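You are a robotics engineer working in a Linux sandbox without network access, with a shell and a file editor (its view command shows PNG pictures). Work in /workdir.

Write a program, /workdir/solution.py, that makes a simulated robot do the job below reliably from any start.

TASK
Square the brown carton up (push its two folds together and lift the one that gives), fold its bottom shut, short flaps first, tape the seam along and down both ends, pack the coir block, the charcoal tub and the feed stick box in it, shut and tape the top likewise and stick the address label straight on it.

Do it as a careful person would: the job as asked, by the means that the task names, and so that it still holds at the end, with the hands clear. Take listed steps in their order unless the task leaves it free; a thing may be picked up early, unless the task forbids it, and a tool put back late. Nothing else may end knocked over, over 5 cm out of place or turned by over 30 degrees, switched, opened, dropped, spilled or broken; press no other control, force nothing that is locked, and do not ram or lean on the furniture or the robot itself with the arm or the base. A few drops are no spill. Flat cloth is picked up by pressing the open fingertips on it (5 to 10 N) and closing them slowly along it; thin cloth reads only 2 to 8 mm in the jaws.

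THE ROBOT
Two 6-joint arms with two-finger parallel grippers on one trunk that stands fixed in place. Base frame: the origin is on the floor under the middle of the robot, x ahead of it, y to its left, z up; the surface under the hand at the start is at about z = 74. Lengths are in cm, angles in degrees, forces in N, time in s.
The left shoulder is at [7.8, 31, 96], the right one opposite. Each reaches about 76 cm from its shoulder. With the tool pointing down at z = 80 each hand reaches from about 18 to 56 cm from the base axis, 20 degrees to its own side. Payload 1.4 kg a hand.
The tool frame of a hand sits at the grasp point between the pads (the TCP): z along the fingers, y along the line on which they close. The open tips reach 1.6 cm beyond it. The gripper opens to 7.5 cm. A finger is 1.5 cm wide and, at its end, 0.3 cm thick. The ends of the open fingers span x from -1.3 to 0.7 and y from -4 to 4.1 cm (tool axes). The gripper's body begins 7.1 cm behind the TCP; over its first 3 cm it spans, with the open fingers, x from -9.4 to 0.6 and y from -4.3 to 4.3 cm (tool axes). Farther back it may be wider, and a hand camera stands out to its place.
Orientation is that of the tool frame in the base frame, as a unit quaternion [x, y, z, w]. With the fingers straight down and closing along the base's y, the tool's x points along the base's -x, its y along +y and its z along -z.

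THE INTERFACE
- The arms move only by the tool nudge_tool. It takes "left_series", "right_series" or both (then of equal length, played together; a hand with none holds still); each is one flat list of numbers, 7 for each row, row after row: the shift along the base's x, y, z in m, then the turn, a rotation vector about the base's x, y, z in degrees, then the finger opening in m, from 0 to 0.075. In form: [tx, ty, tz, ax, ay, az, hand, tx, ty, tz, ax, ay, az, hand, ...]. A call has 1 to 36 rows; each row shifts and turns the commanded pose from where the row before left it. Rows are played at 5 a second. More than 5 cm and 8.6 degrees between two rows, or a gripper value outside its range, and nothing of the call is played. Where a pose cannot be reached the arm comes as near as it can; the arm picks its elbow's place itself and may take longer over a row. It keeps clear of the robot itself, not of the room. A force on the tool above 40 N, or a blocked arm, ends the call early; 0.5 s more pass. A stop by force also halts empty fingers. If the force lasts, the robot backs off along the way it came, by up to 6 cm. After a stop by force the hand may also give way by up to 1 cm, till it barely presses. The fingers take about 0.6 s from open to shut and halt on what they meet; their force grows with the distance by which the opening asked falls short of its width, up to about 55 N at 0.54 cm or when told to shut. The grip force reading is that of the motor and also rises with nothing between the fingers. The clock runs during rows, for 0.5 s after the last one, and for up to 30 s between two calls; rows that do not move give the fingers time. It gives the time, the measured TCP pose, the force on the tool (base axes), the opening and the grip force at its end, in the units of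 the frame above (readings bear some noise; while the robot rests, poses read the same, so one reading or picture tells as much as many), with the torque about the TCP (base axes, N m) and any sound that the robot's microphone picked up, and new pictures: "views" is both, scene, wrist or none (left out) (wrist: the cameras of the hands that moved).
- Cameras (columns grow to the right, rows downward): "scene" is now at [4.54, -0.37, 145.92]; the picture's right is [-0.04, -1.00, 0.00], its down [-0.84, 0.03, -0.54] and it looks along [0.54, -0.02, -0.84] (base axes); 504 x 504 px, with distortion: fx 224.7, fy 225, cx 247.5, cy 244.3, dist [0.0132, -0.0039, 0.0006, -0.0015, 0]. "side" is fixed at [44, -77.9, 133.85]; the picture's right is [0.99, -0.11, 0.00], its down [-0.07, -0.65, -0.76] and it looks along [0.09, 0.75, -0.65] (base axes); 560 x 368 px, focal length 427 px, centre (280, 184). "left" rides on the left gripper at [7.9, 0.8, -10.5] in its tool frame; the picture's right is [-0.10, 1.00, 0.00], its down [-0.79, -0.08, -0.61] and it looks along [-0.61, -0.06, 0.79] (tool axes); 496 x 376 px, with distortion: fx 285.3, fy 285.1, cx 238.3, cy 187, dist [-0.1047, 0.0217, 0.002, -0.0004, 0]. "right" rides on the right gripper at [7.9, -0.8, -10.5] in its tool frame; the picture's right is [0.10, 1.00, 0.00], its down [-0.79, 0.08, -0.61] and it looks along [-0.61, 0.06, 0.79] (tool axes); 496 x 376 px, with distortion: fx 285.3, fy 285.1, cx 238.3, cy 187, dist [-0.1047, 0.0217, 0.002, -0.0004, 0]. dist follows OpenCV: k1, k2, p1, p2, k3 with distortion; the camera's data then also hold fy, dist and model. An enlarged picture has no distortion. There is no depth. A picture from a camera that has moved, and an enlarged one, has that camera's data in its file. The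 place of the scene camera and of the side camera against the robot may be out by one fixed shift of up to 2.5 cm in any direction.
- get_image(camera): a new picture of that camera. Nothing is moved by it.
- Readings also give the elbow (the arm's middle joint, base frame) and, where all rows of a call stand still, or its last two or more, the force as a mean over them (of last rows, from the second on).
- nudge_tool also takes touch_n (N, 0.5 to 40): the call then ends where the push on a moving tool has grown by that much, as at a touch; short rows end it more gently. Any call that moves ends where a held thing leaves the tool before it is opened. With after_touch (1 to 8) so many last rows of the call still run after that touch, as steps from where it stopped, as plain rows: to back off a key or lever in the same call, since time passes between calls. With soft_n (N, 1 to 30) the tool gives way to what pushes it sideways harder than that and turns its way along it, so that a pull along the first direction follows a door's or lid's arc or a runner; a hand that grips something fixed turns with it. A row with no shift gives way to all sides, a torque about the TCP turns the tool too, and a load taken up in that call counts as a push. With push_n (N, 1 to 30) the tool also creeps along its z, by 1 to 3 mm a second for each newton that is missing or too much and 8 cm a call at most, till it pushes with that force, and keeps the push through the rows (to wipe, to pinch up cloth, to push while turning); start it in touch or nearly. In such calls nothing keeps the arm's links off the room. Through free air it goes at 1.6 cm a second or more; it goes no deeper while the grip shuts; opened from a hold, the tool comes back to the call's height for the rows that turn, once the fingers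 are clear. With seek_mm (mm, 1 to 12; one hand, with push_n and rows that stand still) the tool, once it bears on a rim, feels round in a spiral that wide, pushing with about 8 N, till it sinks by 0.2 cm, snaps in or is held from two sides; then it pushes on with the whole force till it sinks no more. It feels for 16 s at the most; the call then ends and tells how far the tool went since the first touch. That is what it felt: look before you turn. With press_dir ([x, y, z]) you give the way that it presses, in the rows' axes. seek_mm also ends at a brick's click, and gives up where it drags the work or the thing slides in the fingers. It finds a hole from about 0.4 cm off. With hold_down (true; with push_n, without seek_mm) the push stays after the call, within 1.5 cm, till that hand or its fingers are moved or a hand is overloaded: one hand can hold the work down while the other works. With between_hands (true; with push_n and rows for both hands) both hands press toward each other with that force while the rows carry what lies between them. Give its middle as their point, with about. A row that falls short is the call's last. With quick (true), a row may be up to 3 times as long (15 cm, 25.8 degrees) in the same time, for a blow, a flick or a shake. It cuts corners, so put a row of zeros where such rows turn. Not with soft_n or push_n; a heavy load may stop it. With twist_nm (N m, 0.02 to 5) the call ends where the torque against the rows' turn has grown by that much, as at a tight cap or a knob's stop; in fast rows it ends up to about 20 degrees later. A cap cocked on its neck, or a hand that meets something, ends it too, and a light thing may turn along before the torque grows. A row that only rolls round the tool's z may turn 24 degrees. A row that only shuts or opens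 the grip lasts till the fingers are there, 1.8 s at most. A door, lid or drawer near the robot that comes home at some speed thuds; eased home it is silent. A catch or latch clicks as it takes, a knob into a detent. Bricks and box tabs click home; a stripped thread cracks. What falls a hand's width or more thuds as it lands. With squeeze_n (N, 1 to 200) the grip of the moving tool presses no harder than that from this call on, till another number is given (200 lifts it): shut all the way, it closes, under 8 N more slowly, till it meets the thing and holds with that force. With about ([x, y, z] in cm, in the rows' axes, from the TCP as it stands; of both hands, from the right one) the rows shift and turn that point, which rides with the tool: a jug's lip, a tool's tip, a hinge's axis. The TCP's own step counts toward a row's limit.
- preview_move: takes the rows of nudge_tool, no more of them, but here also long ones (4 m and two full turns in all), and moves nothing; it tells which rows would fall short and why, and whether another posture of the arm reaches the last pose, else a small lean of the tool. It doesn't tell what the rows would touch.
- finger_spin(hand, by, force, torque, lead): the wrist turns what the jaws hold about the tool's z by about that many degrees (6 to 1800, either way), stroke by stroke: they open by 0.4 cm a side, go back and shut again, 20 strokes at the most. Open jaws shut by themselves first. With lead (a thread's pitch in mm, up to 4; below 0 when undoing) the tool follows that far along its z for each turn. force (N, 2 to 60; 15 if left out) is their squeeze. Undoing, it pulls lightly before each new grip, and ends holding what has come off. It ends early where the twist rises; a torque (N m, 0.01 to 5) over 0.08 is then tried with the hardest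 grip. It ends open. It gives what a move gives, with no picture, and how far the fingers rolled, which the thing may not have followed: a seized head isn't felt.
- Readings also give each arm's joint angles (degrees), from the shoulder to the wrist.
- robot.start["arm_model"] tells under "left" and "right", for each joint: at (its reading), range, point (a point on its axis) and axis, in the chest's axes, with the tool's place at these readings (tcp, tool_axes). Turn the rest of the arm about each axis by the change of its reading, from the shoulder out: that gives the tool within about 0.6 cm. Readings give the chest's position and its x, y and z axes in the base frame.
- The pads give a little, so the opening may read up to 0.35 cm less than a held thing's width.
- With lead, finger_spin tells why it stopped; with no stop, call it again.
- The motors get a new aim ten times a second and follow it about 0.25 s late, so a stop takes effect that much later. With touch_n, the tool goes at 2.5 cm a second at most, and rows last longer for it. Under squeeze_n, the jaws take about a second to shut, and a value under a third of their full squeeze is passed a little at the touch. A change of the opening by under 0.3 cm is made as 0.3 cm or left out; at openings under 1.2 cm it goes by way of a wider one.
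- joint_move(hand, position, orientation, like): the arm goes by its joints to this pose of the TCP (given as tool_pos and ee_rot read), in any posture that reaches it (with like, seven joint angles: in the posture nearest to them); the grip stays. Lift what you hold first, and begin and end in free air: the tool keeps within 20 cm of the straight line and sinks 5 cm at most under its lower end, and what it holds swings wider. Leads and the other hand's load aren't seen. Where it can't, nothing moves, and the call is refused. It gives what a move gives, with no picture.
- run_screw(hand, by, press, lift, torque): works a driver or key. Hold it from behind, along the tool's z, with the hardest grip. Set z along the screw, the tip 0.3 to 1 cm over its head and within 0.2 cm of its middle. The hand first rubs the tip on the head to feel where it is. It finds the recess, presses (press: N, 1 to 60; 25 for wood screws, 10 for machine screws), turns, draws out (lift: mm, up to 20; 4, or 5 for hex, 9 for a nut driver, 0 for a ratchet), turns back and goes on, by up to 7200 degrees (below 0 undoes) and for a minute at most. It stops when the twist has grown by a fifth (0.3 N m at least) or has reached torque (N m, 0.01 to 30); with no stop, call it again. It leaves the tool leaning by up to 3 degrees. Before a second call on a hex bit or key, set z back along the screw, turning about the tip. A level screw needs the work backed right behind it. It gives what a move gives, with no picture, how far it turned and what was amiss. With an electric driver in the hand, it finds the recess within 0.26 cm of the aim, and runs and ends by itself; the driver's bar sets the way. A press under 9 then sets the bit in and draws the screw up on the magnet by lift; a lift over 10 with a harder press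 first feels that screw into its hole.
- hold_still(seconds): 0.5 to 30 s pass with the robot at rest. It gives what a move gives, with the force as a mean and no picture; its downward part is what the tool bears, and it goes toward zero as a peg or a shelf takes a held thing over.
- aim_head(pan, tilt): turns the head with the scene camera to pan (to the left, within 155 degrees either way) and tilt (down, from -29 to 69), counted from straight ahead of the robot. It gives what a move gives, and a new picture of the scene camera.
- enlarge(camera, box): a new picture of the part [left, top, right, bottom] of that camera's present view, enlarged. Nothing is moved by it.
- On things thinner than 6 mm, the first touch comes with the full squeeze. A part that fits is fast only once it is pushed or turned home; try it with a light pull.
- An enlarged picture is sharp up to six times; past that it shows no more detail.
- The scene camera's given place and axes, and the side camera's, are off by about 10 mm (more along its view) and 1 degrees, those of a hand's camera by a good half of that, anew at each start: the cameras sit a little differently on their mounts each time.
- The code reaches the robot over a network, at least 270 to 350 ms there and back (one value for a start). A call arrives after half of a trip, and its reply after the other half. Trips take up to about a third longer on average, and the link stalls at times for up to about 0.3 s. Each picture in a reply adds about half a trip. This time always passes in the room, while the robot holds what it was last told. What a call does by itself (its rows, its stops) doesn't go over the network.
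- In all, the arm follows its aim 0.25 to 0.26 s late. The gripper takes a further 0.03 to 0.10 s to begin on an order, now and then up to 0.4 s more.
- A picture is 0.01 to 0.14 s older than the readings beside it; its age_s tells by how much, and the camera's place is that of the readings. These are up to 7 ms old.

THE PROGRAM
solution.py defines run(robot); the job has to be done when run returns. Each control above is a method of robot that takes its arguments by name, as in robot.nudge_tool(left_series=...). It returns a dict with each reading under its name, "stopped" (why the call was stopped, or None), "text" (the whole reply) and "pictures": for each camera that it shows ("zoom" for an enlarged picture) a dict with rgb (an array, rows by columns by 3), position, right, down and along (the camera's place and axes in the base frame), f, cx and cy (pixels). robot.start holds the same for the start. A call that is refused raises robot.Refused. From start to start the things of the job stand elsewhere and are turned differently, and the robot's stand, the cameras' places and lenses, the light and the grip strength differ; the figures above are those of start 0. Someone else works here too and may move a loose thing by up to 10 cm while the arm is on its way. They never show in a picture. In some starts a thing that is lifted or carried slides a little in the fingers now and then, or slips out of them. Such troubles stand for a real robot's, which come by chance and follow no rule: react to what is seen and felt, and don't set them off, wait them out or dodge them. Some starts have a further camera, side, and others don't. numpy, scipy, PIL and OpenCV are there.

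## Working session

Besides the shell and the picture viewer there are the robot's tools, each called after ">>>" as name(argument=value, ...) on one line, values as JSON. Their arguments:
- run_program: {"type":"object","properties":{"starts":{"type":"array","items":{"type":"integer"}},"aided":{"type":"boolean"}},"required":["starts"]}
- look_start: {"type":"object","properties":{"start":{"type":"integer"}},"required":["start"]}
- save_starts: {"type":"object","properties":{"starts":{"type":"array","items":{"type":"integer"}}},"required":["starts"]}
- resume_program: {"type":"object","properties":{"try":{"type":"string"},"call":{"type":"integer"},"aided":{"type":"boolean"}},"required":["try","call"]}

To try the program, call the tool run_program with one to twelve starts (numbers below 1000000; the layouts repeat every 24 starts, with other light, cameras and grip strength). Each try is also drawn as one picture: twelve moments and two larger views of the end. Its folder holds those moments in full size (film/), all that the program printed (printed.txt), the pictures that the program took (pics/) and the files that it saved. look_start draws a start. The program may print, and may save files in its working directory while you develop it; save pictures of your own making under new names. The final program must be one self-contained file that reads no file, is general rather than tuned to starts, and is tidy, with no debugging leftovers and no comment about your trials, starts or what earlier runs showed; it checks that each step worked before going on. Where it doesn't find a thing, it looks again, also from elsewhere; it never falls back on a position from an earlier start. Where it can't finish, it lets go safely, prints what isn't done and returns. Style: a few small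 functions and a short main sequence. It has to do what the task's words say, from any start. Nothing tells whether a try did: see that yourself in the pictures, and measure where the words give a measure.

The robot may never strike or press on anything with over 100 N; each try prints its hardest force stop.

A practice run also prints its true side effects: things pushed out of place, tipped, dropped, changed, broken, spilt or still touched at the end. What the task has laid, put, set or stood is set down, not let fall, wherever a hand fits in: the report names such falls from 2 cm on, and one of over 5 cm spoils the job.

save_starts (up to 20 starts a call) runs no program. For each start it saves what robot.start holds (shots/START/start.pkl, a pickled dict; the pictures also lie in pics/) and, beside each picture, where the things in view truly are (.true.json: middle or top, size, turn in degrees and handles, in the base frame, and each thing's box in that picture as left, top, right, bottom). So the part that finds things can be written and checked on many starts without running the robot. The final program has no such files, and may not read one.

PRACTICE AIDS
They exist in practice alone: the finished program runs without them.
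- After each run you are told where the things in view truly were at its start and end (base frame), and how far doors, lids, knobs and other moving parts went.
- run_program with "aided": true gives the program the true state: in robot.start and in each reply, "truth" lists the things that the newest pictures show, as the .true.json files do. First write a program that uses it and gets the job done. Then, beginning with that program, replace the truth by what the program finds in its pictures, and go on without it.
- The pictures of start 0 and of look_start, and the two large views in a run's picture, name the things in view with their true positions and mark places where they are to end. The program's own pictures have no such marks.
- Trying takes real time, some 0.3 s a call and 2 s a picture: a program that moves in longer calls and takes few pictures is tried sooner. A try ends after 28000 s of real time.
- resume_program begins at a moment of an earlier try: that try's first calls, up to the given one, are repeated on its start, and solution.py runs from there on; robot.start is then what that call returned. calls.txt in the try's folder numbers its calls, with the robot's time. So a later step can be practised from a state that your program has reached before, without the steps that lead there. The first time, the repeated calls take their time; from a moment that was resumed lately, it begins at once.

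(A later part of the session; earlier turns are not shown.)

```bash
cd /workdir; cat src/a_geo.py src/b_view.py
```

```text
import copy
from functools import partial
from itertools import chain, product, repeat

import cv2
import numpy as np
from scipy.ndimage import map_coordinates
from scipy.optimize import least_squares
from scipy.spatial.transform import Rotation

X, Y, Z = np.eye(3)
SIDE = {"left": 1.0, "right": -1.0}
TABLE = 74.0
OPEN, SHUT = 7.5, 0.0


class Failed(Exception):
    """A step did not work and could not be put right."""


# ---------------------------------------------------------------- geometry

def vec(*values):
    return np.array(values, float)


def norm(v):
    return float(np.linalg.norm(v))


def unit(v):
    return np.asarray(v, float) / norm(v)


def from_rotvec(degrees):
    return cv2.Rodrigues(np.radians(np.asarray(degrees, float)))[0]


def rotvec(matrix):
    return Rotation.from_matrix(matrix).as_rotvec(degrees=True)


def rot(axis, degrees):
    return from_rotvec(unit(axis) * degrees)


def sin(degrees):
    return np.sin(np.radians(degrees))


def cos(degrees):
    return np.cos(np.radians(degrees))


def heading(degrees):
    return vec(cos(degrees), sin(degrees), 0)


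def bearing(v):
    return float(np.degrees(np.arctan2(v[1], v[0])))


def wrap(degrees, period=360.0):
    return (degrees + period / 2) % period - period / 2


def cross(a, b):
    return vec(a[1] * b[2] - a[2] * b[1], a[2] * b[0] - a[0] * b[2], a[0] * b[1] - a[1] * b[0])


def tool_axes(along, camera_side):
    """Tool frame with its fingers along one direction and its camera towards another."""
    z = unit(along)
    x = unit(camera_side - z * np.dot(camera_side, z))
    return np.column_stack([x, cross(z, x), z])


class Pose:
    """A place and axes. pose @ other chains two poses, pose @ points carries points into the room."""

    def __init__(self, pos=(0, 0, 0), axes=np.eye(3)):
        self.pos, self.axes = np.array(pos, float), np.array(axes, float)

    def __matmul__(self, other):
        if isinstance(other, Pose):
            return Pose(self @ other.pos, self.axes @ other.axes)
        return self.pos + np.asarray(other, float) @ self.axes.T

    def __add__(self, shift):
        return Pose(self.pos + shift, self.axes)

    def __sub__(self, shift):
        return Pose(self.pos - shift, self.axes)

    def inverse(self):
        return Pose(-self.pos @ self.axes, self.axes.T)

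    def turned(self, matrix, about):
        return Pose(about + matrix @ (self.pos - about), matrix @ self.axes)

    def towards(self, other, part):
        turn = from_rotvec(rotvec(other.axes @ self.axes.T) * part)
        return Pose(self.pos + (other.pos - self.pos) * part, turn @ self.axes)

    def gap(self, other):
        return norm(other.pos - self.pos), norm(rotvec(other.axes @ self.axes.T))


def placed(point, axes, at):
    """The pose with these axes that puts its own point `at` on `point`."""
    return Pose(point - axes @ at, axes)


def level(x, y, yaw, z=TABLE):
    return Pose((x, y, z), rot(Z, yaw))


# ---------------------------------------------------------------- arm kinematics

JOINT_LOW = vec(-148, -88, 2, -88, -88, -118)
JOINT_HIGH = vec(148, 118, 175, 88, 88, 118)
STIFFNESS = vec(160, 260, 170, 16, 16, 10.5)  # N m per radian
WRIST_TO_TCP = vec(4.4, 0, 16.63)
UPPER, FORE, FORE_BEND, WRIST = 26.4, 25.22, 13.76, 7.4
TIP = vec(0.2, 0, 1.6)
DOWN = tool_axes(-Z, -X)


def arm_base(hand):
    return vec(6, 30 * SIDE[hand], 96)


def arm_links(hand, q):
    """Shoulder, elbow, wrist joint, wrist centre and the tool pose for joint angles."""
    out, side = heading(q[0]), heading(q[0] + 90)
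    upper, fore, last = (out * sin(a) + Z * cos(a) for a in (q[1], q[1] + q[2] - FORE_BEND, sum(q[1:4])))
    shoulder = arm_base(hand) + 2 * out
    elbow = shoulder + UPPER * upper
    joint = elbow + FORE * fore
    centre = joint + WRIST * last
    axes = np.column_stack([cross(side, last), side, last]) @ rot(X, q[4]) @ rot(Z, q[5])
    return shoulder, elbow, joint, centre, Pose(centre + axes @ WRIST_TO_TCP, axes)


def tool_pose(hand, q):
    return arm_links(hand, q)[4]


def joints_for(hand, pose):
    """Elbow-up joint angles for a tool pose, and how many degrees they keep from their limits."""
    centre = pose @ -WRIST_TO_TCP - arm_base(hand)
    out, side = heading(bearing(centre)), heading(bearing(centre) + 90)
    z = pose.axes[:, 2]
    swing = -np.degrees(np.arcsin(np.clip(z @ side, -1, 1)))
    pitch = wrap(np.degrees(np.arctan2(z @ out, z[2])) - 135) + 135
    last = out * sin(pitch) + Z * cos(pitch)
    unrolled = np.column_stack([cross(side, last), side, last]) @ rot(X, swing)
    roll = bearing(pose.axes[:, 0] @ unrolled)
    joint = centre - WRIST * last - 2 * out
    reach = norm(joint)
    bend = np.arccos(np.clip((reach ** 2 - UPPER ** 2 - FORE ** 2) / (2 * UPPER * FORE), -1, 1))
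    lift = np.degrees(np.arctan2(joint @ out, joint[2])
                      - np.arctan2(FORE * np.sin(bend), UPPER + FORE * np.cos(bend)))
    elbow = np.degrees(bend) + FORE_BEND
    q = vec(bearing(centre), lift, elbow, pitch - lift - elbow, swing, roll)
    return q, min((q - JOINT_LOW).min(), (JOINT_HIGH - q).min(), 4 * (UPPER + FORE - 0.5 - reach))


class Arm:
    """Converts between the poses that an arm's motors read and where its hand truly is."""

    def __init__(self, hand):
        self.hand = hand
        self.mount = np.zeros(3)
        self.set_errors(np.zeros(15))

    def set_errors(self, errors):
        self.errors, self.offsets = errors, errors[:6]
        self.base = Pose(errors[6:9]) @ Pose().turned(from_rotvec(errors[9:12]), arm_base(self.hand))
        self.camera_turn = from_rotvec(errors[12:15])

    def pose_at(self, q):
        return self.base @ tool_pose(self.hand, q + self.offsets)

    def joints(self, pose):
        q, margin = joints_for(self.hand, self.base.inverse() @ pose)
        q = q - self.offsets
        return q, min(margin, (q - JOINT_LOW).min(), (JOINT_HIGH - q).min())

    def true(self, reading):
        return self.pose_at(joints_for(self.hand, reading)[0])

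    def reading(self, pose):
        return tool_pose(self.hand, self.joints(pose)[0])

    def pressing(self, pose, force, at=TIP):
        """The pose to aim at so that the soft joints hold the tool at `pose`, its point `at` pushing with force."""
        q = self.joints(pose)[0]
        levers = np.array([self.pose_at(q + step) @ at - self.pose_at(q) @ at for step in 0.01 * np.eye(6)])
        return self.pose_at(q + np.degrees(np.degrees(levers @ force) / STIFFNESS))

    def camera(self, q, nominal):
        return self.pose_at(q) @ Pose(nominal.pos + self.mount, self.camera_turn @ nominal.axes)


# ---------------------------------------------------------------- pictures

class View:
    """A picture together with the camera that took it."""

    def __init__(self, picture):
        self.rgb = np.asarray(picture["rgb"])
        axes = np.column_stack([picture["right"], picture["down"], picture["along"]])
        self.camera = Pose(picture["position"], Rotation.from_matrix(axes).as_matrix())
        self.focal = vec(picture["f"], picture.get("fy", picture["f"]))
        self.centre = vec(picture["cx"], picture["cy"])
        self.dist = np.array(picture.get("dist", [0] * 5), float)
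        self.size = vec(*self.rgb.shape[1::-1])

    def pixels(self, points):
        p = self.camera.inverse() @ points
        depth = np.maximum(p[..., 2], 0.5)
        x, y = np.clip(p[..., 0] / depth, -1.6, 1.6), np.clip(p[..., 1] / depth, -1.6, 1.6)
        k1, k2, p1, p2, _ = self.dist
        r2 = x * x + y * y
        gain = 1 + k1 * r2 + k2 * r2 * r2
        return self.centre + self.focal * np.stack([x * gain + 2 * p1 * x * y + p2 * (r2 + 2 * x * x),
                                                    y * gain + p1 * (r2 + 2 * y * y) + 2 * p2 * x * y], -1)

    def rays(self, pixels):
        flat = (np.asarray(pixels, float).reshape(-1, 1, 2) - self.centre) / self.focal
        flat = cv2.undistortPoints(flat, np.eye(3), self.dist)[:, 0]
        rays = np.column_stack([flat, np.ones(len(flat))]) @ self.camera.axes.T
        return rays.reshape(np.shape(pixels)[:-1] + (3,))

    def on_plane(self, pixels, point, normal=Z):
        rays, eye = self.rays(pixels), self.camera.pos
        return eye + rays * (np.dot(point - eye, normal) / (rays @ normal))[..., None]

    def shows(self, pixels, border=2):
        return ((pixels > border) & (pixels < self.size - 1 - border)).all(-1)

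    def warmth(self):
        """How much redder than blue each pixel is; card stands out from the table by this."""
        rgb = self.rgb.astype(np.float32)
        return cv2.GaussianBlur((rgb[..., 0] - rgb[..., 2]) / (rgb.sum(2) + 10), (0, 0), 0.7)


def sample(image, pixels, order=1):
    return map_coordinates(image, [pixels[..., 1], pixels[..., 0]], order=order, mode="nearest")


class Edges:
    """Points along the straight edges of a thing, each with the way out of the thing."""

    def __init__(self, segments, spacing=0.5):
        rows = [(a + (b - a) * part, unit(b - a), out)
                for a, b, out in (np.array(s, float) for s in segments)
                for part in np.linspace(0, 1, max(2, int(norm(b - a) / spacing)))]
        self.points, self.along, self.out = (np.array(column) for column in zip(*rows))

    def in_view(self, view, pose):
        """The points' pixels and the outward normals of the edges there."""
        at = view.pixels(pose @ self.points)
        normal = (view.pixels(pose @ (self.points + 0.1 * self.along)) - at)[:, ::-1] * (1, -1)
        normal /= np.linalg.norm(normal, axis=1, keepdims=True) + 1e-9
        outward = ((view.pixels(pose @ (self.points + 0.1 * self.out)) - at) * normal).sum(1)
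        return at, normal * np.sign(outward)[:, None]


class Match:
    """Where a picture shows the card's edges, looked for within `reach` pixels of where they should be."""

    def __init__(self, view, edges, pose, reach, shift=(0, 0)):
        at, normal = edges.in_view(view, pose)
        at = at + shift
        steps = np.arange(-reach - 1.5, reach + 1.6, 0.5)
        lines = at[:, None] + normal[:, None] * steps[:, None]
        warmth = sample(view.warmth(), lines)
        dark = cv2.dilate((view.rgb.max(2) < 0.45 * np.percentile(view.rgb, 80)).astype(np.uint8), np.ones((5, 5)))
        hidden = (sample(dark, lines, 0) > 0) | ~view.shows(lines)
        drop = (warmth[:, :-4] - warmth[:, 4:]) * ~(hidden[:, :-4] | hidden[:, 4:])
        drop *= warmth[:, 4:] < 0.6 * warmth[:, :-4] + 0.02
        best = drop[:, 1:-1].argmax(1) + 1
        before, peak, after = (drop[np.arange(len(at)), best + k] for k in (-1, 0, 1))
        offset = steps[best + 2] + 0.25 * (before - after) / np.minimum(before - 2 * peak + after, -1e-6)
        found = (peak > 0.035) & (before > 0) & (after > 0)
        self.view, self.points = view, edges.points[found]
        self.pixels, self.normal = (at + normal * offset[:, None])[found], normal[found]

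    def misfit(self, pose):
        return ((self.view.pixels(pose @ self.points) - self.pixels) * self.normal).sum(1)


def best_shift(view, edges, pose, reach):
    """The shift in the picture that lays the most of these edges on edges of card."""
    at, normal = edges.in_view(view, pose)
    warmth = cv2.GaussianBlur(view.warmth(), (0, 0), 2.5)
    grid = np.arange(-reach, reach + 1, 3.0)
    shifts = np.stack(np.meshgrid(grid, grid), -1).reshape(-1, 1, 2)
    drop = sample(warmth, at + shifts - 7 * normal) - sample(warmth, at + shifts + 7 * normal)
    return shifts[(np.clip(drop, -0.15, 0.15) * view.shows(at + shifts)).sum(1).argmax(), 0]


def fingertips(pictures):
    """The pixels of the two open fingertips, from hand pictures with bright things behind them."""
    bright = np.percentile([p.max(2) for p in pictures], 75, axis=0).astype(np.float32)
    bright = cv2.resize(bright, None, fx=4, fy=4, interpolation=cv2.INTER_CUBIC)
    rows = len(bright)
    limit = (np.percentile(bright[rows * 2 // 3:], 20) + np.median(bright[rows // 4:rows // 2])) / 2
    mask = cv2.morphologyEx((bright < limit).astype(np.uint8), cv2.MORPH_OPEN, np.ones((5, 5)))
    mask[:rows * 3 // 10] = 0
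    labels = cv2.connectedComponents(mask)[1]
    v, u = np.nonzero(labels == np.bincount(labels[rows * 3 // 4:].ravel())[1:].argmax() + 1)
    pixels = (np.column_stack([u, v]) + 0.5) / 4 - 0.5
    tips = []
    for side in (-1, 1):
        half = pixels[(pixels[:, 0] - bright.shape[1] / 8) * side > 25]
        height = half @ vec(-0.3 * side, -1)
        tips.append(half[height > height.max() - 1].mean(0))
    return np.array(tips)
```

```bash
cd /workdir; cat src/c_rig.py src/d_cal.py
```

```text
# ---------------------------------------------------------------- the robot

def hand_camera(hand):
    s = SIDE[hand]
    along, down = vec(-0.61, -0.06 * s, 0.79), vec(-0.79, -0.08 * s, -0.61)
    return Pose((7.9, 0.8 * s, -10.5), tool_axes(along, cross(down, along)))


class Rig:
    """The robot, moved and read in true room coordinates."""

    def __init__(self, robot):
        self.robot, self.state = robot, robot.start
        self.arms = {hand: Arm(hand) for hand in SIDE}
        self.sent = {hand: self.read(hand) for hand in SIDE}
        self.grip = {hand: OPEN for hand in SIDE}
        self.head = Pose()

    def read(self, hand):
        return Pose(self.state[hand + "_tool_pos"], Rotation.from_quat(self.state[hand + "_ee_rot"]).as_matrix())

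    def pose(self, hand):
        return self.arms[hand].true(self.read(hand))

    def aim(self, hand):
        return self.arms[hand].true(self.sent[hand])

    def force(self, hand):
        return np.array(self.state[hand + "_wrist_force"])

    def width(self, hand):
        return self.state[hand + "_gripper_width"]

    def _steps(self, ways, grip, speed):
        """Cuts the hands' ways into rows of equal number, each a pose and an opening."""
        steps = {hand: [] for hand in ways}
        last = {hand: self.aim(hand) for hand in ways}
        for leg in zip(*ways.values()):
            gaps = [last[hand].gap(pose) for hand, pose in zip(ways, leg)]
            count = int(max(max(length / speed, angle / min(7.0, 4 * speed)) for length, angle in gaps) + 0.999) or 1
            for hand, pose in zip(ways, leg):
                opening = self.grip[hand] if grip is None else grip
                steps[hand] += [(last[hand].towards(pose, (k + 1) / count), opening) for k in range(count)]
                last[hand] = pose
        return steps

    def _rows(self, hand, steps):
        rows = []
        for pose, self.grip[hand] in steps:
            last, new = self.sent[hand], self.arms[hand].reading(pose)
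            rows += [*(new.pos - last.pos) / 100, *rotvec(new.axes @ last.axes.T), self.grip[hand] / 100]
            self.sent[hand] = new
        return [float(value) for value in rows]

    def move(self, ways, speed=3.0, grip=None, rest=0, **options):
        """Moves hands along {hand: pose or poses}, speed cm a row; tells whether they went all the way."""
        ways = {hand: [way] if isinstance(way, Pose) else list(way) for hand, way in ways.items()}
        steps = self._steps(ways, grip, speed)
        steps = {hand: rows + rows[-1:] * rest for hand, rows in steps.items()}
        for first in range(0, len(next(iter(steps.values()))), 36):
            series = {hand + "_series": self._rows(hand, rows[first:first + 36]) for hand, rows in steps.items()}
            self.state = self.robot.nudge_tool(**series, **options)
            if self.state["stopped"] or "out of reach" in self.state["text"]:
                self.sent.update({hand: self.read(hand) for hand in (SIDE if self.state["stopped"] else ways)})
                return False
        return True

    def set_grip(self, hand, width, **options):
        self.move({hand: self.aim(hand)}, grip=width, rest=1, **options)
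        return self.width(hand)

    def joint_way(self, hand, start, goal):
        arm = self.arms[hand]
        a, b = arm.joints(start)[0], arm.joints(goal)[0]
        return [arm.pose_at(a + (b - a) * part) for part in np.linspace(0, 1, int(abs(b - a).max() / 6) + 2)[1:]]

    def _view(self, camera, reply, name):
        view = View(reply["pictures"][name])
        if camera in SIDE:
            reading = self.read(camera)
            view.q, view.nominal = joints_for(camera, reading)[0], reading.inverse() @ view.camera
        else:
            view.nominal = view.camera
        view.source = camera
        return self.locate(view)

    def locate(self, view):
        """Gives a view its camera's true pose."""
        known = view.source in SIDE
        view.camera = self.arms[view.source].camera(view.q, view.nominal) if known else self.head @ view.nominal
        return view

    def look(self, camera):
        return self._view(camera, self.robot.get_image(camera=camera), camera)

    def face_table(self):
        self.whole = self._view("scene", self.robot.aim_head(pan=-15, tilt=58), "scene")

    def zoom(self, points):
        """An enlarged picture of the scene camera round these points."""
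        whole = self.locate(self.whole)
        pixels = whole.pixels(points)
        low, high = pixels.min(0), pixels.max(0)
        half = whole.size * min(0.5, max(((high - low) / whole.size).max() / 2, 0.06))
        middle = np.clip((low + high) / 2, half, whole.size - half)
        box = [float(value) for value in (*(middle - half), *(middle + half))]
        return self._view("scene", self.robot.enlarge(camera="scene", box=box), "zoom")
# ---------------------------------------------------------------- calibration on the flat carton

FLAT_MIDDLE = vec(0, -7.5, 1)
FLAT_CORNERS = np.array([(u, v, 0.8) for u in (-12.7, 12.7) for v in (-26, 11)])
FLAT_EDGES = Edges([edge for s in (-1, 1) for edge in (
    ((12.7 * s, -24.5, 1.25), (12.7 * s, -5, 1.25), (s, 0, 0)),
    ((12.7 * s, -3, 0.3), (12.7 * s, 10, 0.3), (s, 0, 0)),
    ((6 * s, 10.7, 0.5), (11.5 * s, 10.7, 0.5), Y),
    ((6 * s, -25.7, 1.2), (11.5 * s, -25.7, 1.2), -Y),
    ((0.3 * s, 11.1, 0.6), (4 * s, 11.1, 0.6), Y),
    ((0.3 * s, -26.1, 1.1), (4 * s, -26.1, 1.1), -Y))])
ARM_SPREAD = vec(1, 1.5, 1.5, 5, 3, 4, 2, 2, 1.5, 1, 1, 1, 0.5, 0.5, 0.5)
HEAD_SPREAD = vec(1.5, 1.5, 1.5, 1, 1, 1)


def looking_pose(hand, eye, target, fingers_side):
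    """The tool pose that puts the hand's camera at eye, with the target just above the fingers."""
    down = tool_axes(target - eye, fingers_side)
    axes = np.column_stack([-down[:, 1], down[:, 0], down[:, 2]]) @ rot(X, -11)
    return Pose(eye, axes) @ hand_camera(hand).inverse()


def lowest(pose):
    return (pose @ np.array([(0, 4, 2), (0, -4, 2), (10, 0, -10), (-10, 4, -7), (-10, -4, -7)]))[:, 2].min()


def survey_poses(rig, hand, middle, count):
    """Looking poses above the carton that differ as much as can be in the wrist's joints."""
    arm, options = rig.arms[hand], []
    for back in (-24, -14, -4, 4):
        for aside in (-22, -11, 0, 11, 22):
            for height in (26, 33):
                for side in range(0, 360, 30):
                    pose = looking_pose(hand, middle + vec(back, aside, height), middle, heading(side))
                    q, margin = arm.joints(pose)
                    if margin > 8 and lowest(pose) > TABLE + 13 and (pose @ hand_camera(hand)).pos[0] > 21 and q[1] > -25 and abs(q[4]) < 60:
                        options.append((q, pose))
    weight = vec(1, 0.5, 0.5, 1, 1, 0.5)
    chosen = [min(options, key=lambda o: o[1].axes[2, 2] + abs(o[0][5]) / 300)]
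    while len(chosen) < count:
        chosen.append(max(options, key=lambda o: min(norm((o[0] - c[0]) * weight) for c in chosen)))
    ordered = chosen[:1]
    while len(ordered) < count:
        left = [c for c in chosen if not any(c is o for o in ordered)]
        ordered.append(min(left, key=lambda c: norm(c[0] - ordered[-1][0])))
    return [pose for _, pose in ordered]


class Survey:
    """Fits the errors of both arms and of the head to pictures of the flat carton."""

    def __init__(self, rig, carton):
        self.rig, self.matches = rig, []
        self.eye = rig.whole.nominal.pos
        self.start = vec(*carton.pos[:2], bearing(carton.axes[:, 0]))
        self.spread = np.concatenate([ARM_SPREAD, ARM_SPREAD, HEAD_SPREAD, (4, 4, 4)])
        self.values = np.zeros(len(self.spread))
        self.apply(self.values)

    def apply(self, values):
        for arm, errors in zip(self.rig.arms.values(), (values[:15], values[15:30])):
            arm.set_errors(errors)
        self.rig.head = Pose(values[30:33]) @ Pose().turned(from_rotvec(values[33:36]), self.eye)
        self.carton = level(*(self.start + values[36:]))

    def misfit(self, values):
        self.apply(values)
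        parts = [values / self.spread]
        for hand, arm in self.rig.arms.items():
            for q in self.anchors(hand):
                parts.append((arm.pose_at(q).pos - tool_pose(hand, q).pos) / 0.7)
        for match in self.matches:
            self.rig.locate(match.view)
            pixels = match.misfit(self.carton) / match.scale
            parts.append(0.25 * np.sign(pixels) * np.sqrt(np.log1p(pixels ** 2)))
        return np.concatenate(parts)

    @staticmethod
    def anchors(hand):
        """Postures with the hand straight down, where the readings place the fingertips well."""
        return [joints_for(hand, Pose((x, y * SIDE[hand], 80), DOWN))[0] for x, y in ((32, 32), (32, 8), (48, 20))]

    def solve(self):
        self.values = least_squares(self.misfit, self.values, x_scale=self.spread, max_nfev=12).x
        self.apply(self.values)

    def add(self, view, reach):
        """Takes a picture into the fit, if it shows enough of the carton's outline."""
        edges, own = FLAT_EDGES, np.zeros(6)
        pose = lambda x: Pose(x[:3]) @ self.carton.turned(from_rotvec(x[3:]), view.camera.pos)
        shift = best_shift(view, edges, self.carton, reach)
        for window in (18, 10, 5, 3):
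            match = Match(view, edges, pose(own), window, shift)
            own = least_squares(lambda x: np.r_[match.misfit(pose(x)), x[:3] / 2, x[3:] / 4], own,
                                loss="cauchy", f_scale=window / 6).x
            shift = (0, 0)
        if (abs(match.misfit(pose(own))) < 1).sum() < 70:
            return False
        self.matches.append(match)
        for match.scale in (20.0, 1.5):
            self.solve()
        return True


def find_mount(arm, views):
    """Where the hand's camera sits on its mount, from the fingertips in its pictures."""
    tips, view = fingertips([v.rgb for v in views]), copy.copy(views[0])

    def misfit(shift):
        view.camera = view.nominal + shift
        return (view.pixels([(0.6, -3.9, 1.6), (0.6, 3.9, 1.6)]) - tips).ravel()
    fit = least_squares(misfit, np.zeros(3))
    if abs(fit.fun).max() < 4 and norm(fit.x) < 3:
        arm.mount = fit.x
```

```bash
cd /workdir; cat src/e_plan.py src/f_carton.py src/g_job.py src/i_turn.py
```

```text
# ---------------------------------------------------------------- keeping clear of things

FINGER = np.array([(x, y, z, r) for xs, y, z, r in (
    ((0.45, -0.15), 0.1, 1.38, 0.22), ((0.35, -0.9), 0.15, 0.5, 0.33), ((0.3, -0.9, -2.1), 0.25, -0.6, 0.4),
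    ((0.15, -1.6, -3.3), 0.45, -2, 0.55), ((-0.1, -2.6, -5), 0.8, -3.5, 0.8),
    ((-0.4, -3, -5.5, -8.2), 1.2, -5.2, 1.15)) for x in xs])
PALM = np.array([(x, y, -7.25, 1.15) for x in (-0.2, -3.1, -6, -8.9) for y in (-2.9, 0, 2.9)]
                + [(-4.4, 0, -10.5, 3.1), (-4.4, 0, -13.5, 3.1), (1, 0, -11, 1.6), (4.5, 0, -11.5, 1.6),
                   (8.2, -1.3, -11.8, 2), (8.2, 1.3, -11.8, 2)])
LINK_RADII = vec(3.3, 3.3, 3.3, 4.1, 4.1, 4.3, 4, 4, 4, 4, 5, 4, 4, 4)
STAND = [(Pose((-3, 0, 70)), vec(17, 45, 19.3)), (Pose((0, 0, 120)), vec(5, 5, 32))]


def carried(pose, balls):
    return np.column_stack([pose @ balls[:, :3], balls[:, 3]])


def hand_balls(width):
    finger = FINGER + (0, width / 2, 0, 0)
    return np.vstack([finger, finger * (1, -1, 1, 1), PALM])


def link_balls(arm, q):
    shoulder, elbow, joint, centre, _ = arm_links(arm.hand, q + arm.offsets)
    motor = unit(cross(centre - joint, heading(q[0] + 90)))
    points = [centre + 6 * motor, centre + 3.5 * motor, (centre + joint) / 2 + 4.5 * motor, centre, (centre + joint) / 2,
              *np.linspace(joint, elbow, 6), *np.linspace(elbow, shoulder, 6)[1:4]]
    return np.column_stack([arm.base @ points, LINK_RADII])


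def ball_gap(these, those):
    apart = np.linalg.norm(these[:, None, :3] - those[None, :, :3], axis=2)
    return (apart - these[:, 3:] - those[:, 3]).min()


class Boxes:
    """Obstacles, each a pose and its half sizes."""

    def __init__(self, boxes):
        self.pos = np.array([pose.pos for pose, _ in boxes])[:, None]
        self.axes = np.array([pose.axes for pose, _ in boxes])
        self.half = np.array([half for _, half in boxes])[:, None]

    def gaps(self, balls):
        out = abs((balls[:, :3] - self.pos) @ self.axes) - self.half
        return (np.linalg.norm(np.maximum(out, 0), axis=2) + np.minimum(out.max(2), 0)).min(0) - balls[:, 3]


def tool_turns(max_tilt=90, step=15, about=-Z):
    """Tool axes that point within max_tilt of a direction, with the camera on every side."""
    frame = tool_axes(about, X if abs(about[0]) < 0.9 else Z)
    return [frame @ rot(heading(side), tilt) @ rot(Z, roll)
            for tilt in np.arange(0, max_tilt + 1, step)
            for side in np.linspace(0, 360, max(1, round(360 * sin(tilt) / step)), endpoint=False)
            for roll in np.arange(0, 360, 1.5 * step)]


def stopovers(first, last):
    """Joint angles to try on the way from one posture to another: none, then the arm raised, then any nearby."""
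    inside = lambda q: np.clip(q, JOINT_LOW + 10, JOINT_HIGH - 10)
    yield first
    for lift in (10, 20, 30, 42):
        for q in (first, last):
            yield inside(q + vec(0, -1, 0, 1, 0, 0) * min(lift, q[1] + 15))
    random = np.random.default_rng(0)
    for attempt in range(500):
        spread = vec(12, 12, 12, 18, 18, 18) * min(0.4 + attempt / 50, 2.5)
        yield inside(first + (last - first) * random.uniform(-0.1, 1.1) + spread * random.normal(size=6) - (0, 12, 0, -8, 0, 0))


class Space:
    """Knows what stands in the room, rates hand poses by the room they leave and finds ways between them."""

    def __init__(self, rig):
        self.rig, self.stand = rig, Boxes(STAND)
        self.things = {"table": [(Pose((90, 0, TABLE - 20)), vec(80, 120, 20))]}
        self.loads = {hand: np.zeros((0, 4)) for hand in SIDE}

    def boxes(self, without=(), more=()):
        return Boxes([box for name, boxes in self.things.items() if name not in without for box in boxes] + list(more))

    def balls(self, hand, pose=None, width=None, q=None):
        pose = pose or self.rig.aim(hand)
        width = self.rig.width(hand) if width is None else width
        q = self.rig.arms[hand].joints(pose)[0] if q is None else q
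        return np.vstack([carried(pose, np.vstack([hand_balls(width), self.loads[hand]])),
                          link_balls(self.rig.arms[hand], q)])

    def other(self, hand):
        return self.balls("left" if hand == "right" else "right")

    def room(self, hand, pose, boxes, width=None, other=None, touch=None):
        """The least of the pose's margins, in cm; touch = (point, radius) marks the part that is meant to touch."""
        q, margin = self.rig.arms[hand].joints(pose)
        if margin < 0:
            return margin / 5
        balls = self.balls(hand, pose, width, q)
        gaps = boxes.gaps(balls)
        if touch is not None:
            gaps += 3 * np.clip(1.5 - np.linalg.norm(balls[:, :3] - touch[0], axis=1) / touch[1], 0, 1)
        apart = 9 if other is None else ball_gap(balls, other) - 1.5
        return min(margin / 5, gaps.min(), self.stand.gaps(balls[:-2]).min() - 1.5, apart)

    @staticmethod
    def best(options, rooms, what, cost=lambda option: 0, enough=2.0, least=0.2):
        """The option with the most room for its cost; rooms(option) yields its margins one by one."""
        chosen, top = None, -np.inf
        for option in sorted(options, key=cost):
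            price, room = cost(option), enough
            if enough - price <= top:
                break
            for margin in rooms(option):
                room = min(room, margin)
                if room < least or room - price <= top:
                    break
            else:
                chosen, top = option, room - price
        if chosen is None:
            raise Failed("found no way to " + what)
        return chosen

    def way(self, hand, goal, width=None):
        """A free way by the joints from where the hand is to the goal."""
        arm, start, boxes, other = self.rig.arms[hand], self.rig.aim(hand), self.boxes(), self.other(hand)
        room = lambda pose: self.room(hand, pose, boxes, width, other)
        ends = [(pose, room(pose)) for pose in (start, goal)]

        def leg(a, b):
            poses = [arm.pose_at(q) for q in np.linspace(a, b, int(abs(b - a).max() / 4) + 2)[1:]]
            needed = lambda pose: min(1.8, *(at - 0.15 + 0.12 * norm(pose.pos - end.pos) for end, at in ends))
            return poses if all(room(pose) >= needed(pose) for pose in poses[::-1]) else None

        first, last = arm.joints(start)[0], arm.joints(goal)[0]
        trees = [[(first, [])], [(last, [])]]
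        for middle in stopovers(first, last):
            links = []
            for tree in trees:
                q, path = min(tree, key=lambda node: norm(node[0] - middle))
                links.append(leg(q, middle))
                if links[-1]:
                    tree.append((middle, path + links[-1]))
            if all(links):
                return trees[0][-1][1] + trees[1][-1][1][-2::-1] + [goal]
        raise Failed("found no free way for the %s hand" % hand)

    def travel(self, hand, goal, width=None, speed=4.5, rest=0):
        """Takes the hand to the goal; its opening changes on the way, where there is the most room."""
        before = self.rig.width(hand)
        way = self.way(hand, goal, before if width is None else max(before, width))
        legs = [(way, width, rest)]
        if width is not None and abs(width - before) > 0.5:
            boxes = self.boxes()
            rooms = [min(4, boxes.gaps(self.balls(hand, pose)).min()) for pose in [self.rig.aim(hand)] + way[:-1]]
            split = int(np.argmax(rooms))
            legs = [(way[:split], None, 0), (way[split:], width, rest)]
        for poses, grip, rows in legs:
            if poses and not self.rig.move({hand: poses}, speed=speed, grip=grip, rest=rows):
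                raise Failed("the %s arm was stopped on its way" % hand)

# ---------------------------------------------------------------- the carton

LENGTH, WIDTH, HEIGHT, CARD = 22.0, 15.0, 10.2, 0.3
LONG, SHORT = ("front", "back"), ("left", "right")
BOTTOM, TOP = -1, 1
CUBE = np.array([(x, y, z) for x in (-1, 1) for y in (-1, 1) for z in (-1, 1)])


class Carton:
    """Its own x runs from bottom to top, y from the right wall to the left one, z from the front wall to the back."""

    def __init__(self, pose, angle=2.0, flaps=None):
        self.pose, self.angle = pose, angle
        self.flaps = dict(flaps or {(wall, end): 0.0 for wall in LONG + SHORT for end in (BOTTOM, TOP)})

    def changed(self, pose=None, angle=None, flaps=()):
        return Carton(pose or self.pose, self.angle if angle is None else angle, {**self.flaps, **dict(flaps)})

    def wall(self, name):
        """The middle of a wall's inner face, with x to the top and z outwards."""
        slant = WIDTH / 2 * vec(0, -cos(self.angle), sin(self.angle))
        across = vec(0, sin(self.angle), cos(self.angle))
        middle, out = {"front": (0 * Z, -Z), "back": (2 * slant, Z), "left": (slant + Y * LENGTH / 2, across),
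                       "right": (slant - Y * LENGTH / 2, -across)}[name]
        return self.pose @ Pose(middle + Z * CARD, np.column_stack([X, cross(out, X), out]))

    def flap(self, name, end, angle=None):
        """The middle of a flap's crease, with x along the flap to its free edge and z outwards."""
        angle = self.flaps[name, end] if angle is None else angle
        crease = HEIGHT / 2 - (0.4 if name in SHORT else 0)
        return self.wall(name) @ Pose(X * end * crease, rot(Z, 90 - 90 * end) @ rot(Y, angle))

    def panels(self):
        panels = {}
        for name, span, depth in [(name, LENGTH, 7.6) for name in LONG] + [(name, WIDTH, 7.5) for name in SHORT]:
            height = HEIGHT / 2 - (0.4 if name in SHORT else 0)
            panels[name] = self.wall(name) @ Pose(Z * CARD / 2), vec(height, span / 2, CARD / 2)
            for end in (BOTTOM, TOP):
                panels[name, end] = (self.flap(name, end) @ Pose((depth / 2, 0, CARD / 2)),
                                     vec(depth / 2, span / 2 - 0.35, CARD / 2))
        return panels

    def boxes(self, without=()):
        return [box for name, box in self.panels().items() if name not in without]

    def fold(self, side):
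        """The left fold, which stays on the table, or the right one, which rises."""
        slant = WIDTH * vec(0, -cos(self.angle), sin(self.angle))
        return self.pose @ (Z * CARD + (Y * LENGTH / 2 if side == "left" else slant - Y * LENGTH / 2))


    def corners(self):
        return np.vstack([pose @ (CUBE * half) for pose, half in self.boxes()])

    def middle(self):
        return (self.wall("front").pos + self.wall("back").pos) / 2

    def moved(self, x, y, yaw, tip, lift=0.0):
        """The carton with its middle over (x, y), tipped away from the robot by `tip` degrees and resting on the table."""
        turned = self.changed(Pose(axes=rot(Z, yaw) @ rot(Y, tip)))
        shift = vec(x, y, TABLE + lift) - vec(*turned.middle()[:2], turned.corners()[:, 2].min())
        return turned.changed(turned.pose + shift)

    def stance(self):
        """Where its middle is, how it is turned and how far it is tipped."""
        yaw = bearing(self.pose.axes[:, 1]) - 90
        up = rot(Z, -yaw) @ self.pose.axes[:, 2]
        return vec(*self.middle()[:2], yaw, wrap(np.degrees(np.arctan2(up[0], up[2])) - 135) + 135)


# ---------------------------------------------------------------- the job's state

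PARK = {hand: Pose((24, 42 * side, 99), DOWN) for hand, side in SIDE.items()}


def other_hand(hand):
    return "left" if hand == "right" else "right"


def touching(point, axes, normal, width=SHUT):
    """The pose with these axes whose fingertips just touch the plane through a point."""
    pose = placed(point, axes, TIP)
    balls = carried(pose, hand_balls(width)[:2 * len(FINGER)])
    return pose - normal * ((balls[:, :3] - point) @ normal - balls[:, 3]).min()


def drawn_back(pose, distance):
    return pose @ Pose(-Z * distance)


class Job:
    """The robot and what it knows of the things."""

    def __init__(self, robot):
        self.rig = Rig(robot)
        self.space = Space(self.rig)

    def expect(self, carton):
        self.carton = carton
        self.space.things["carton"] = carton.boxes()

    def around(self, carton, without=(), more=()):
        """The obstacles, with the carton as given."""
        return self.space.boxes(["carton"], carton.boxes(without) + list(more))

    def park(self, *hands):
        for hand in hands or SIDE:
            if self.rig.aim(hand).gap(PARK[hand])[0] > 3:
                self.space.travel(hand, PARK[hand])

    def press(self, hand, pose, force, at=TIP):
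        return self.rig.arms[hand].pressing(pose, force, at)


# ---------------------------------------------------------------- turning the carton over

def flap_grip(carton, flap, depth, along, skew, side):
    """The tool pose that pinches a flap at this depth from its crease, coming in its plane at a skew."""
    return carton.flap(*flap) @ Pose((depth, along, CARD / 2), tool_axes(-heading(skew), side * heading(skew + 90)))


def stand_up(job, flap, goal):
    """Raises the lying carton by its upper long flap until it stands on its far end at goal (x, y, yaw)."""
    rig, space, carton = job.rig, job.space, job.carton
    start = carton.stance()
    lying = 180 * round(start[3] / 180)
    far = ((carton.corners() - carton.middle()) @ heading(start[2])).max()

    def pivoted(tip, lift, bend):
        middle = vec(*goal[:2], 0) + heading(goal[2]) * (7.8 * sin(tip) - far * cos(tip) - 7.8)
        return vec(*middle[:2], goal[2], lying + tip, lift, bend)
    path = [carton.moved(*state[:5]).changed(flaps={flap: state[5]}) for state in (
        *np.linspace(vec(*start, 0, -25), pivoted(62, 0.7, -12), 8),
        pivoted(70, 0.3, -13), pivoted(80, 0, -13), pivoted(90, 0.1, -14), pivoted(90, 0, -4))]
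    keys = [(path[k], job.around(path[k])) for k in (11, 0, 4, 7)]
    grip = lambda state, o: flap_grip(state, flap, 5.6, *o[1:])
    entry = lambda o: Pose(grip(carton, o).pos, grip(path[0], o).axes)

    def rooms(o):
        yield space.room(o[0], drawn_back(entry(o), 6), space.boxes(), 5)
        yield space.room(o[0], drawn_back(grip(path[-1], o), 5), keys[0][1], 3)
        for state, boxes in keys:
            yield space.room(o[0], grip(state, o), boxes, 0.3, touch=(grip(state, o).pos, 7))
    options = product(SIDE, range(-8, 9, 4), range(-70, 71, 10), (1, -1))
    choice = space.best(options, rooms, "stand the carton up", lambda o: abs(o[1]) / 10 + abs(o[2]) / 100)
    hand = choice[0]
    job.park(other_hand(hand))
    space.travel(hand, drawn_back(entry(choice), 6), width=5)
    rig.move({hand: entry(choice)}, speed=1.5, rest=1)
    rig.move({hand: grip(path[0], choice)}, speed=0.5, grip=SHUT, rest=2)
    rig.move({hand: [grip(state, choice) for state in path[1:8]]}, speed=1.5)
    rig.move({hand: [grip(state, choice) for state in path[8:]]}, speed=0.8, rest=2)
    rig.set_grip(hand, 3)
    rig.move({hand: drawn_back(grip(path[-1], choice), 5)}, speed=1.5)
    job.expect(path[-1])
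    see_carton(job)


def tip_over(job, goal):
    """Two fingertips take the carton by its end walls like a hinge and walk it over its far edge to goal (x, y, yaw)."""
    rig, space, carton = job.rig, job.space, job.carton
    start = carton.stance()
    rest = 90 * round(start[3] / 90)
    hinge, balance = {90: (vec(-3.2, 0, 3.8), 37), 180: (vec(3.3, 0, 5.9), 42)}[rest]
    far, high = ((carton.corners() - carton.middle()) @ heading(start[2])).max(), carton.middle()[2] - TABLE

    def pivoted(tip, short=0.0):
        middle = vec(*goal[:2], 0) + heading(goal[2]) * (high * sin(tip) - far * cos(tip) - high - short)
        return vec(*middle[:2], goal[2], rest + tip)
    states = [*np.linspace(start, pivoted(balance - 4, 3), 8), pivoted(balance, 1.5),
              *(pivoted(tip) for tip in np.linspace(balance + 6, 90, 7))]
    path = [carton.moved(*state) for state in states]
    keys = [(k, job.around(path[k])) for k in (0, 15, 7, 4, 11)]

    def pose(hand, axes, k, gap=0):
        state, rolled = path[k], min(states[k][3] - rest, balance)
        out = state.pose.axes[:, 1] * SIDE[hand]
        point = state.pose @ hinge + out * (LENGTH / 2 + CARD + gap)
        return touching(point, rot(Z, states[k][2]) @ rot(Y, rolled) @ axes, out)
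    turns = {}
    for hand, side in SIDE.items():
        rooms = lambda axes: (space.room(hand, pose(hand, axes, k, gap), boxes, SHUT,
                                         touch=(pose(hand, axes, k) @ TIP, 6)) for gap in (0, 2.5) for k, boxes in keys)
        turns[hand] = space.best(tool_turns(75, 15, -Y * side), rooms, "clamp the carton",
                                 lambda axes: 2 + 2 * side * axes[1, 2])

    def clamp(steps, force, gap=0, **options):
        rig.move({hand: [job.press(hand, pose(hand, turns[hand], k, gap), -path[k].pose.axes[:, 1] * side * force)
                         for k in steps] for hand, side in SIDE.items()}, **options)
    for hand in SIDE:
        space.travel(hand, pose(hand, turns[hand], 0, 2.5), width=SHUT)
    clamp([0], 0, speed=0.8)
    clamp([0], 12, speed=0.6, rest=1)
    probe2(job,path[0])
    clamp(range(1, 5), 12, speed=1.2, rest=1)
    probe2(job,path[4])
    clamp(range(5, 9), 12, speed=1.2, rest=1)
    probe2(job,path[8])
    clamp(range(9, 12), 12, speed=1.2, rest=1)
    probe2(job,path[11])
    clamp(range(12, 16), 12, speed=1.2, rest=1)
    probe2(job,path[15])
    clamp([15], 0, speed=0.6)
    clamp([15], 0, 2.5, speed=1)
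    job.expect(path[-1])
    see_carton(job)
```

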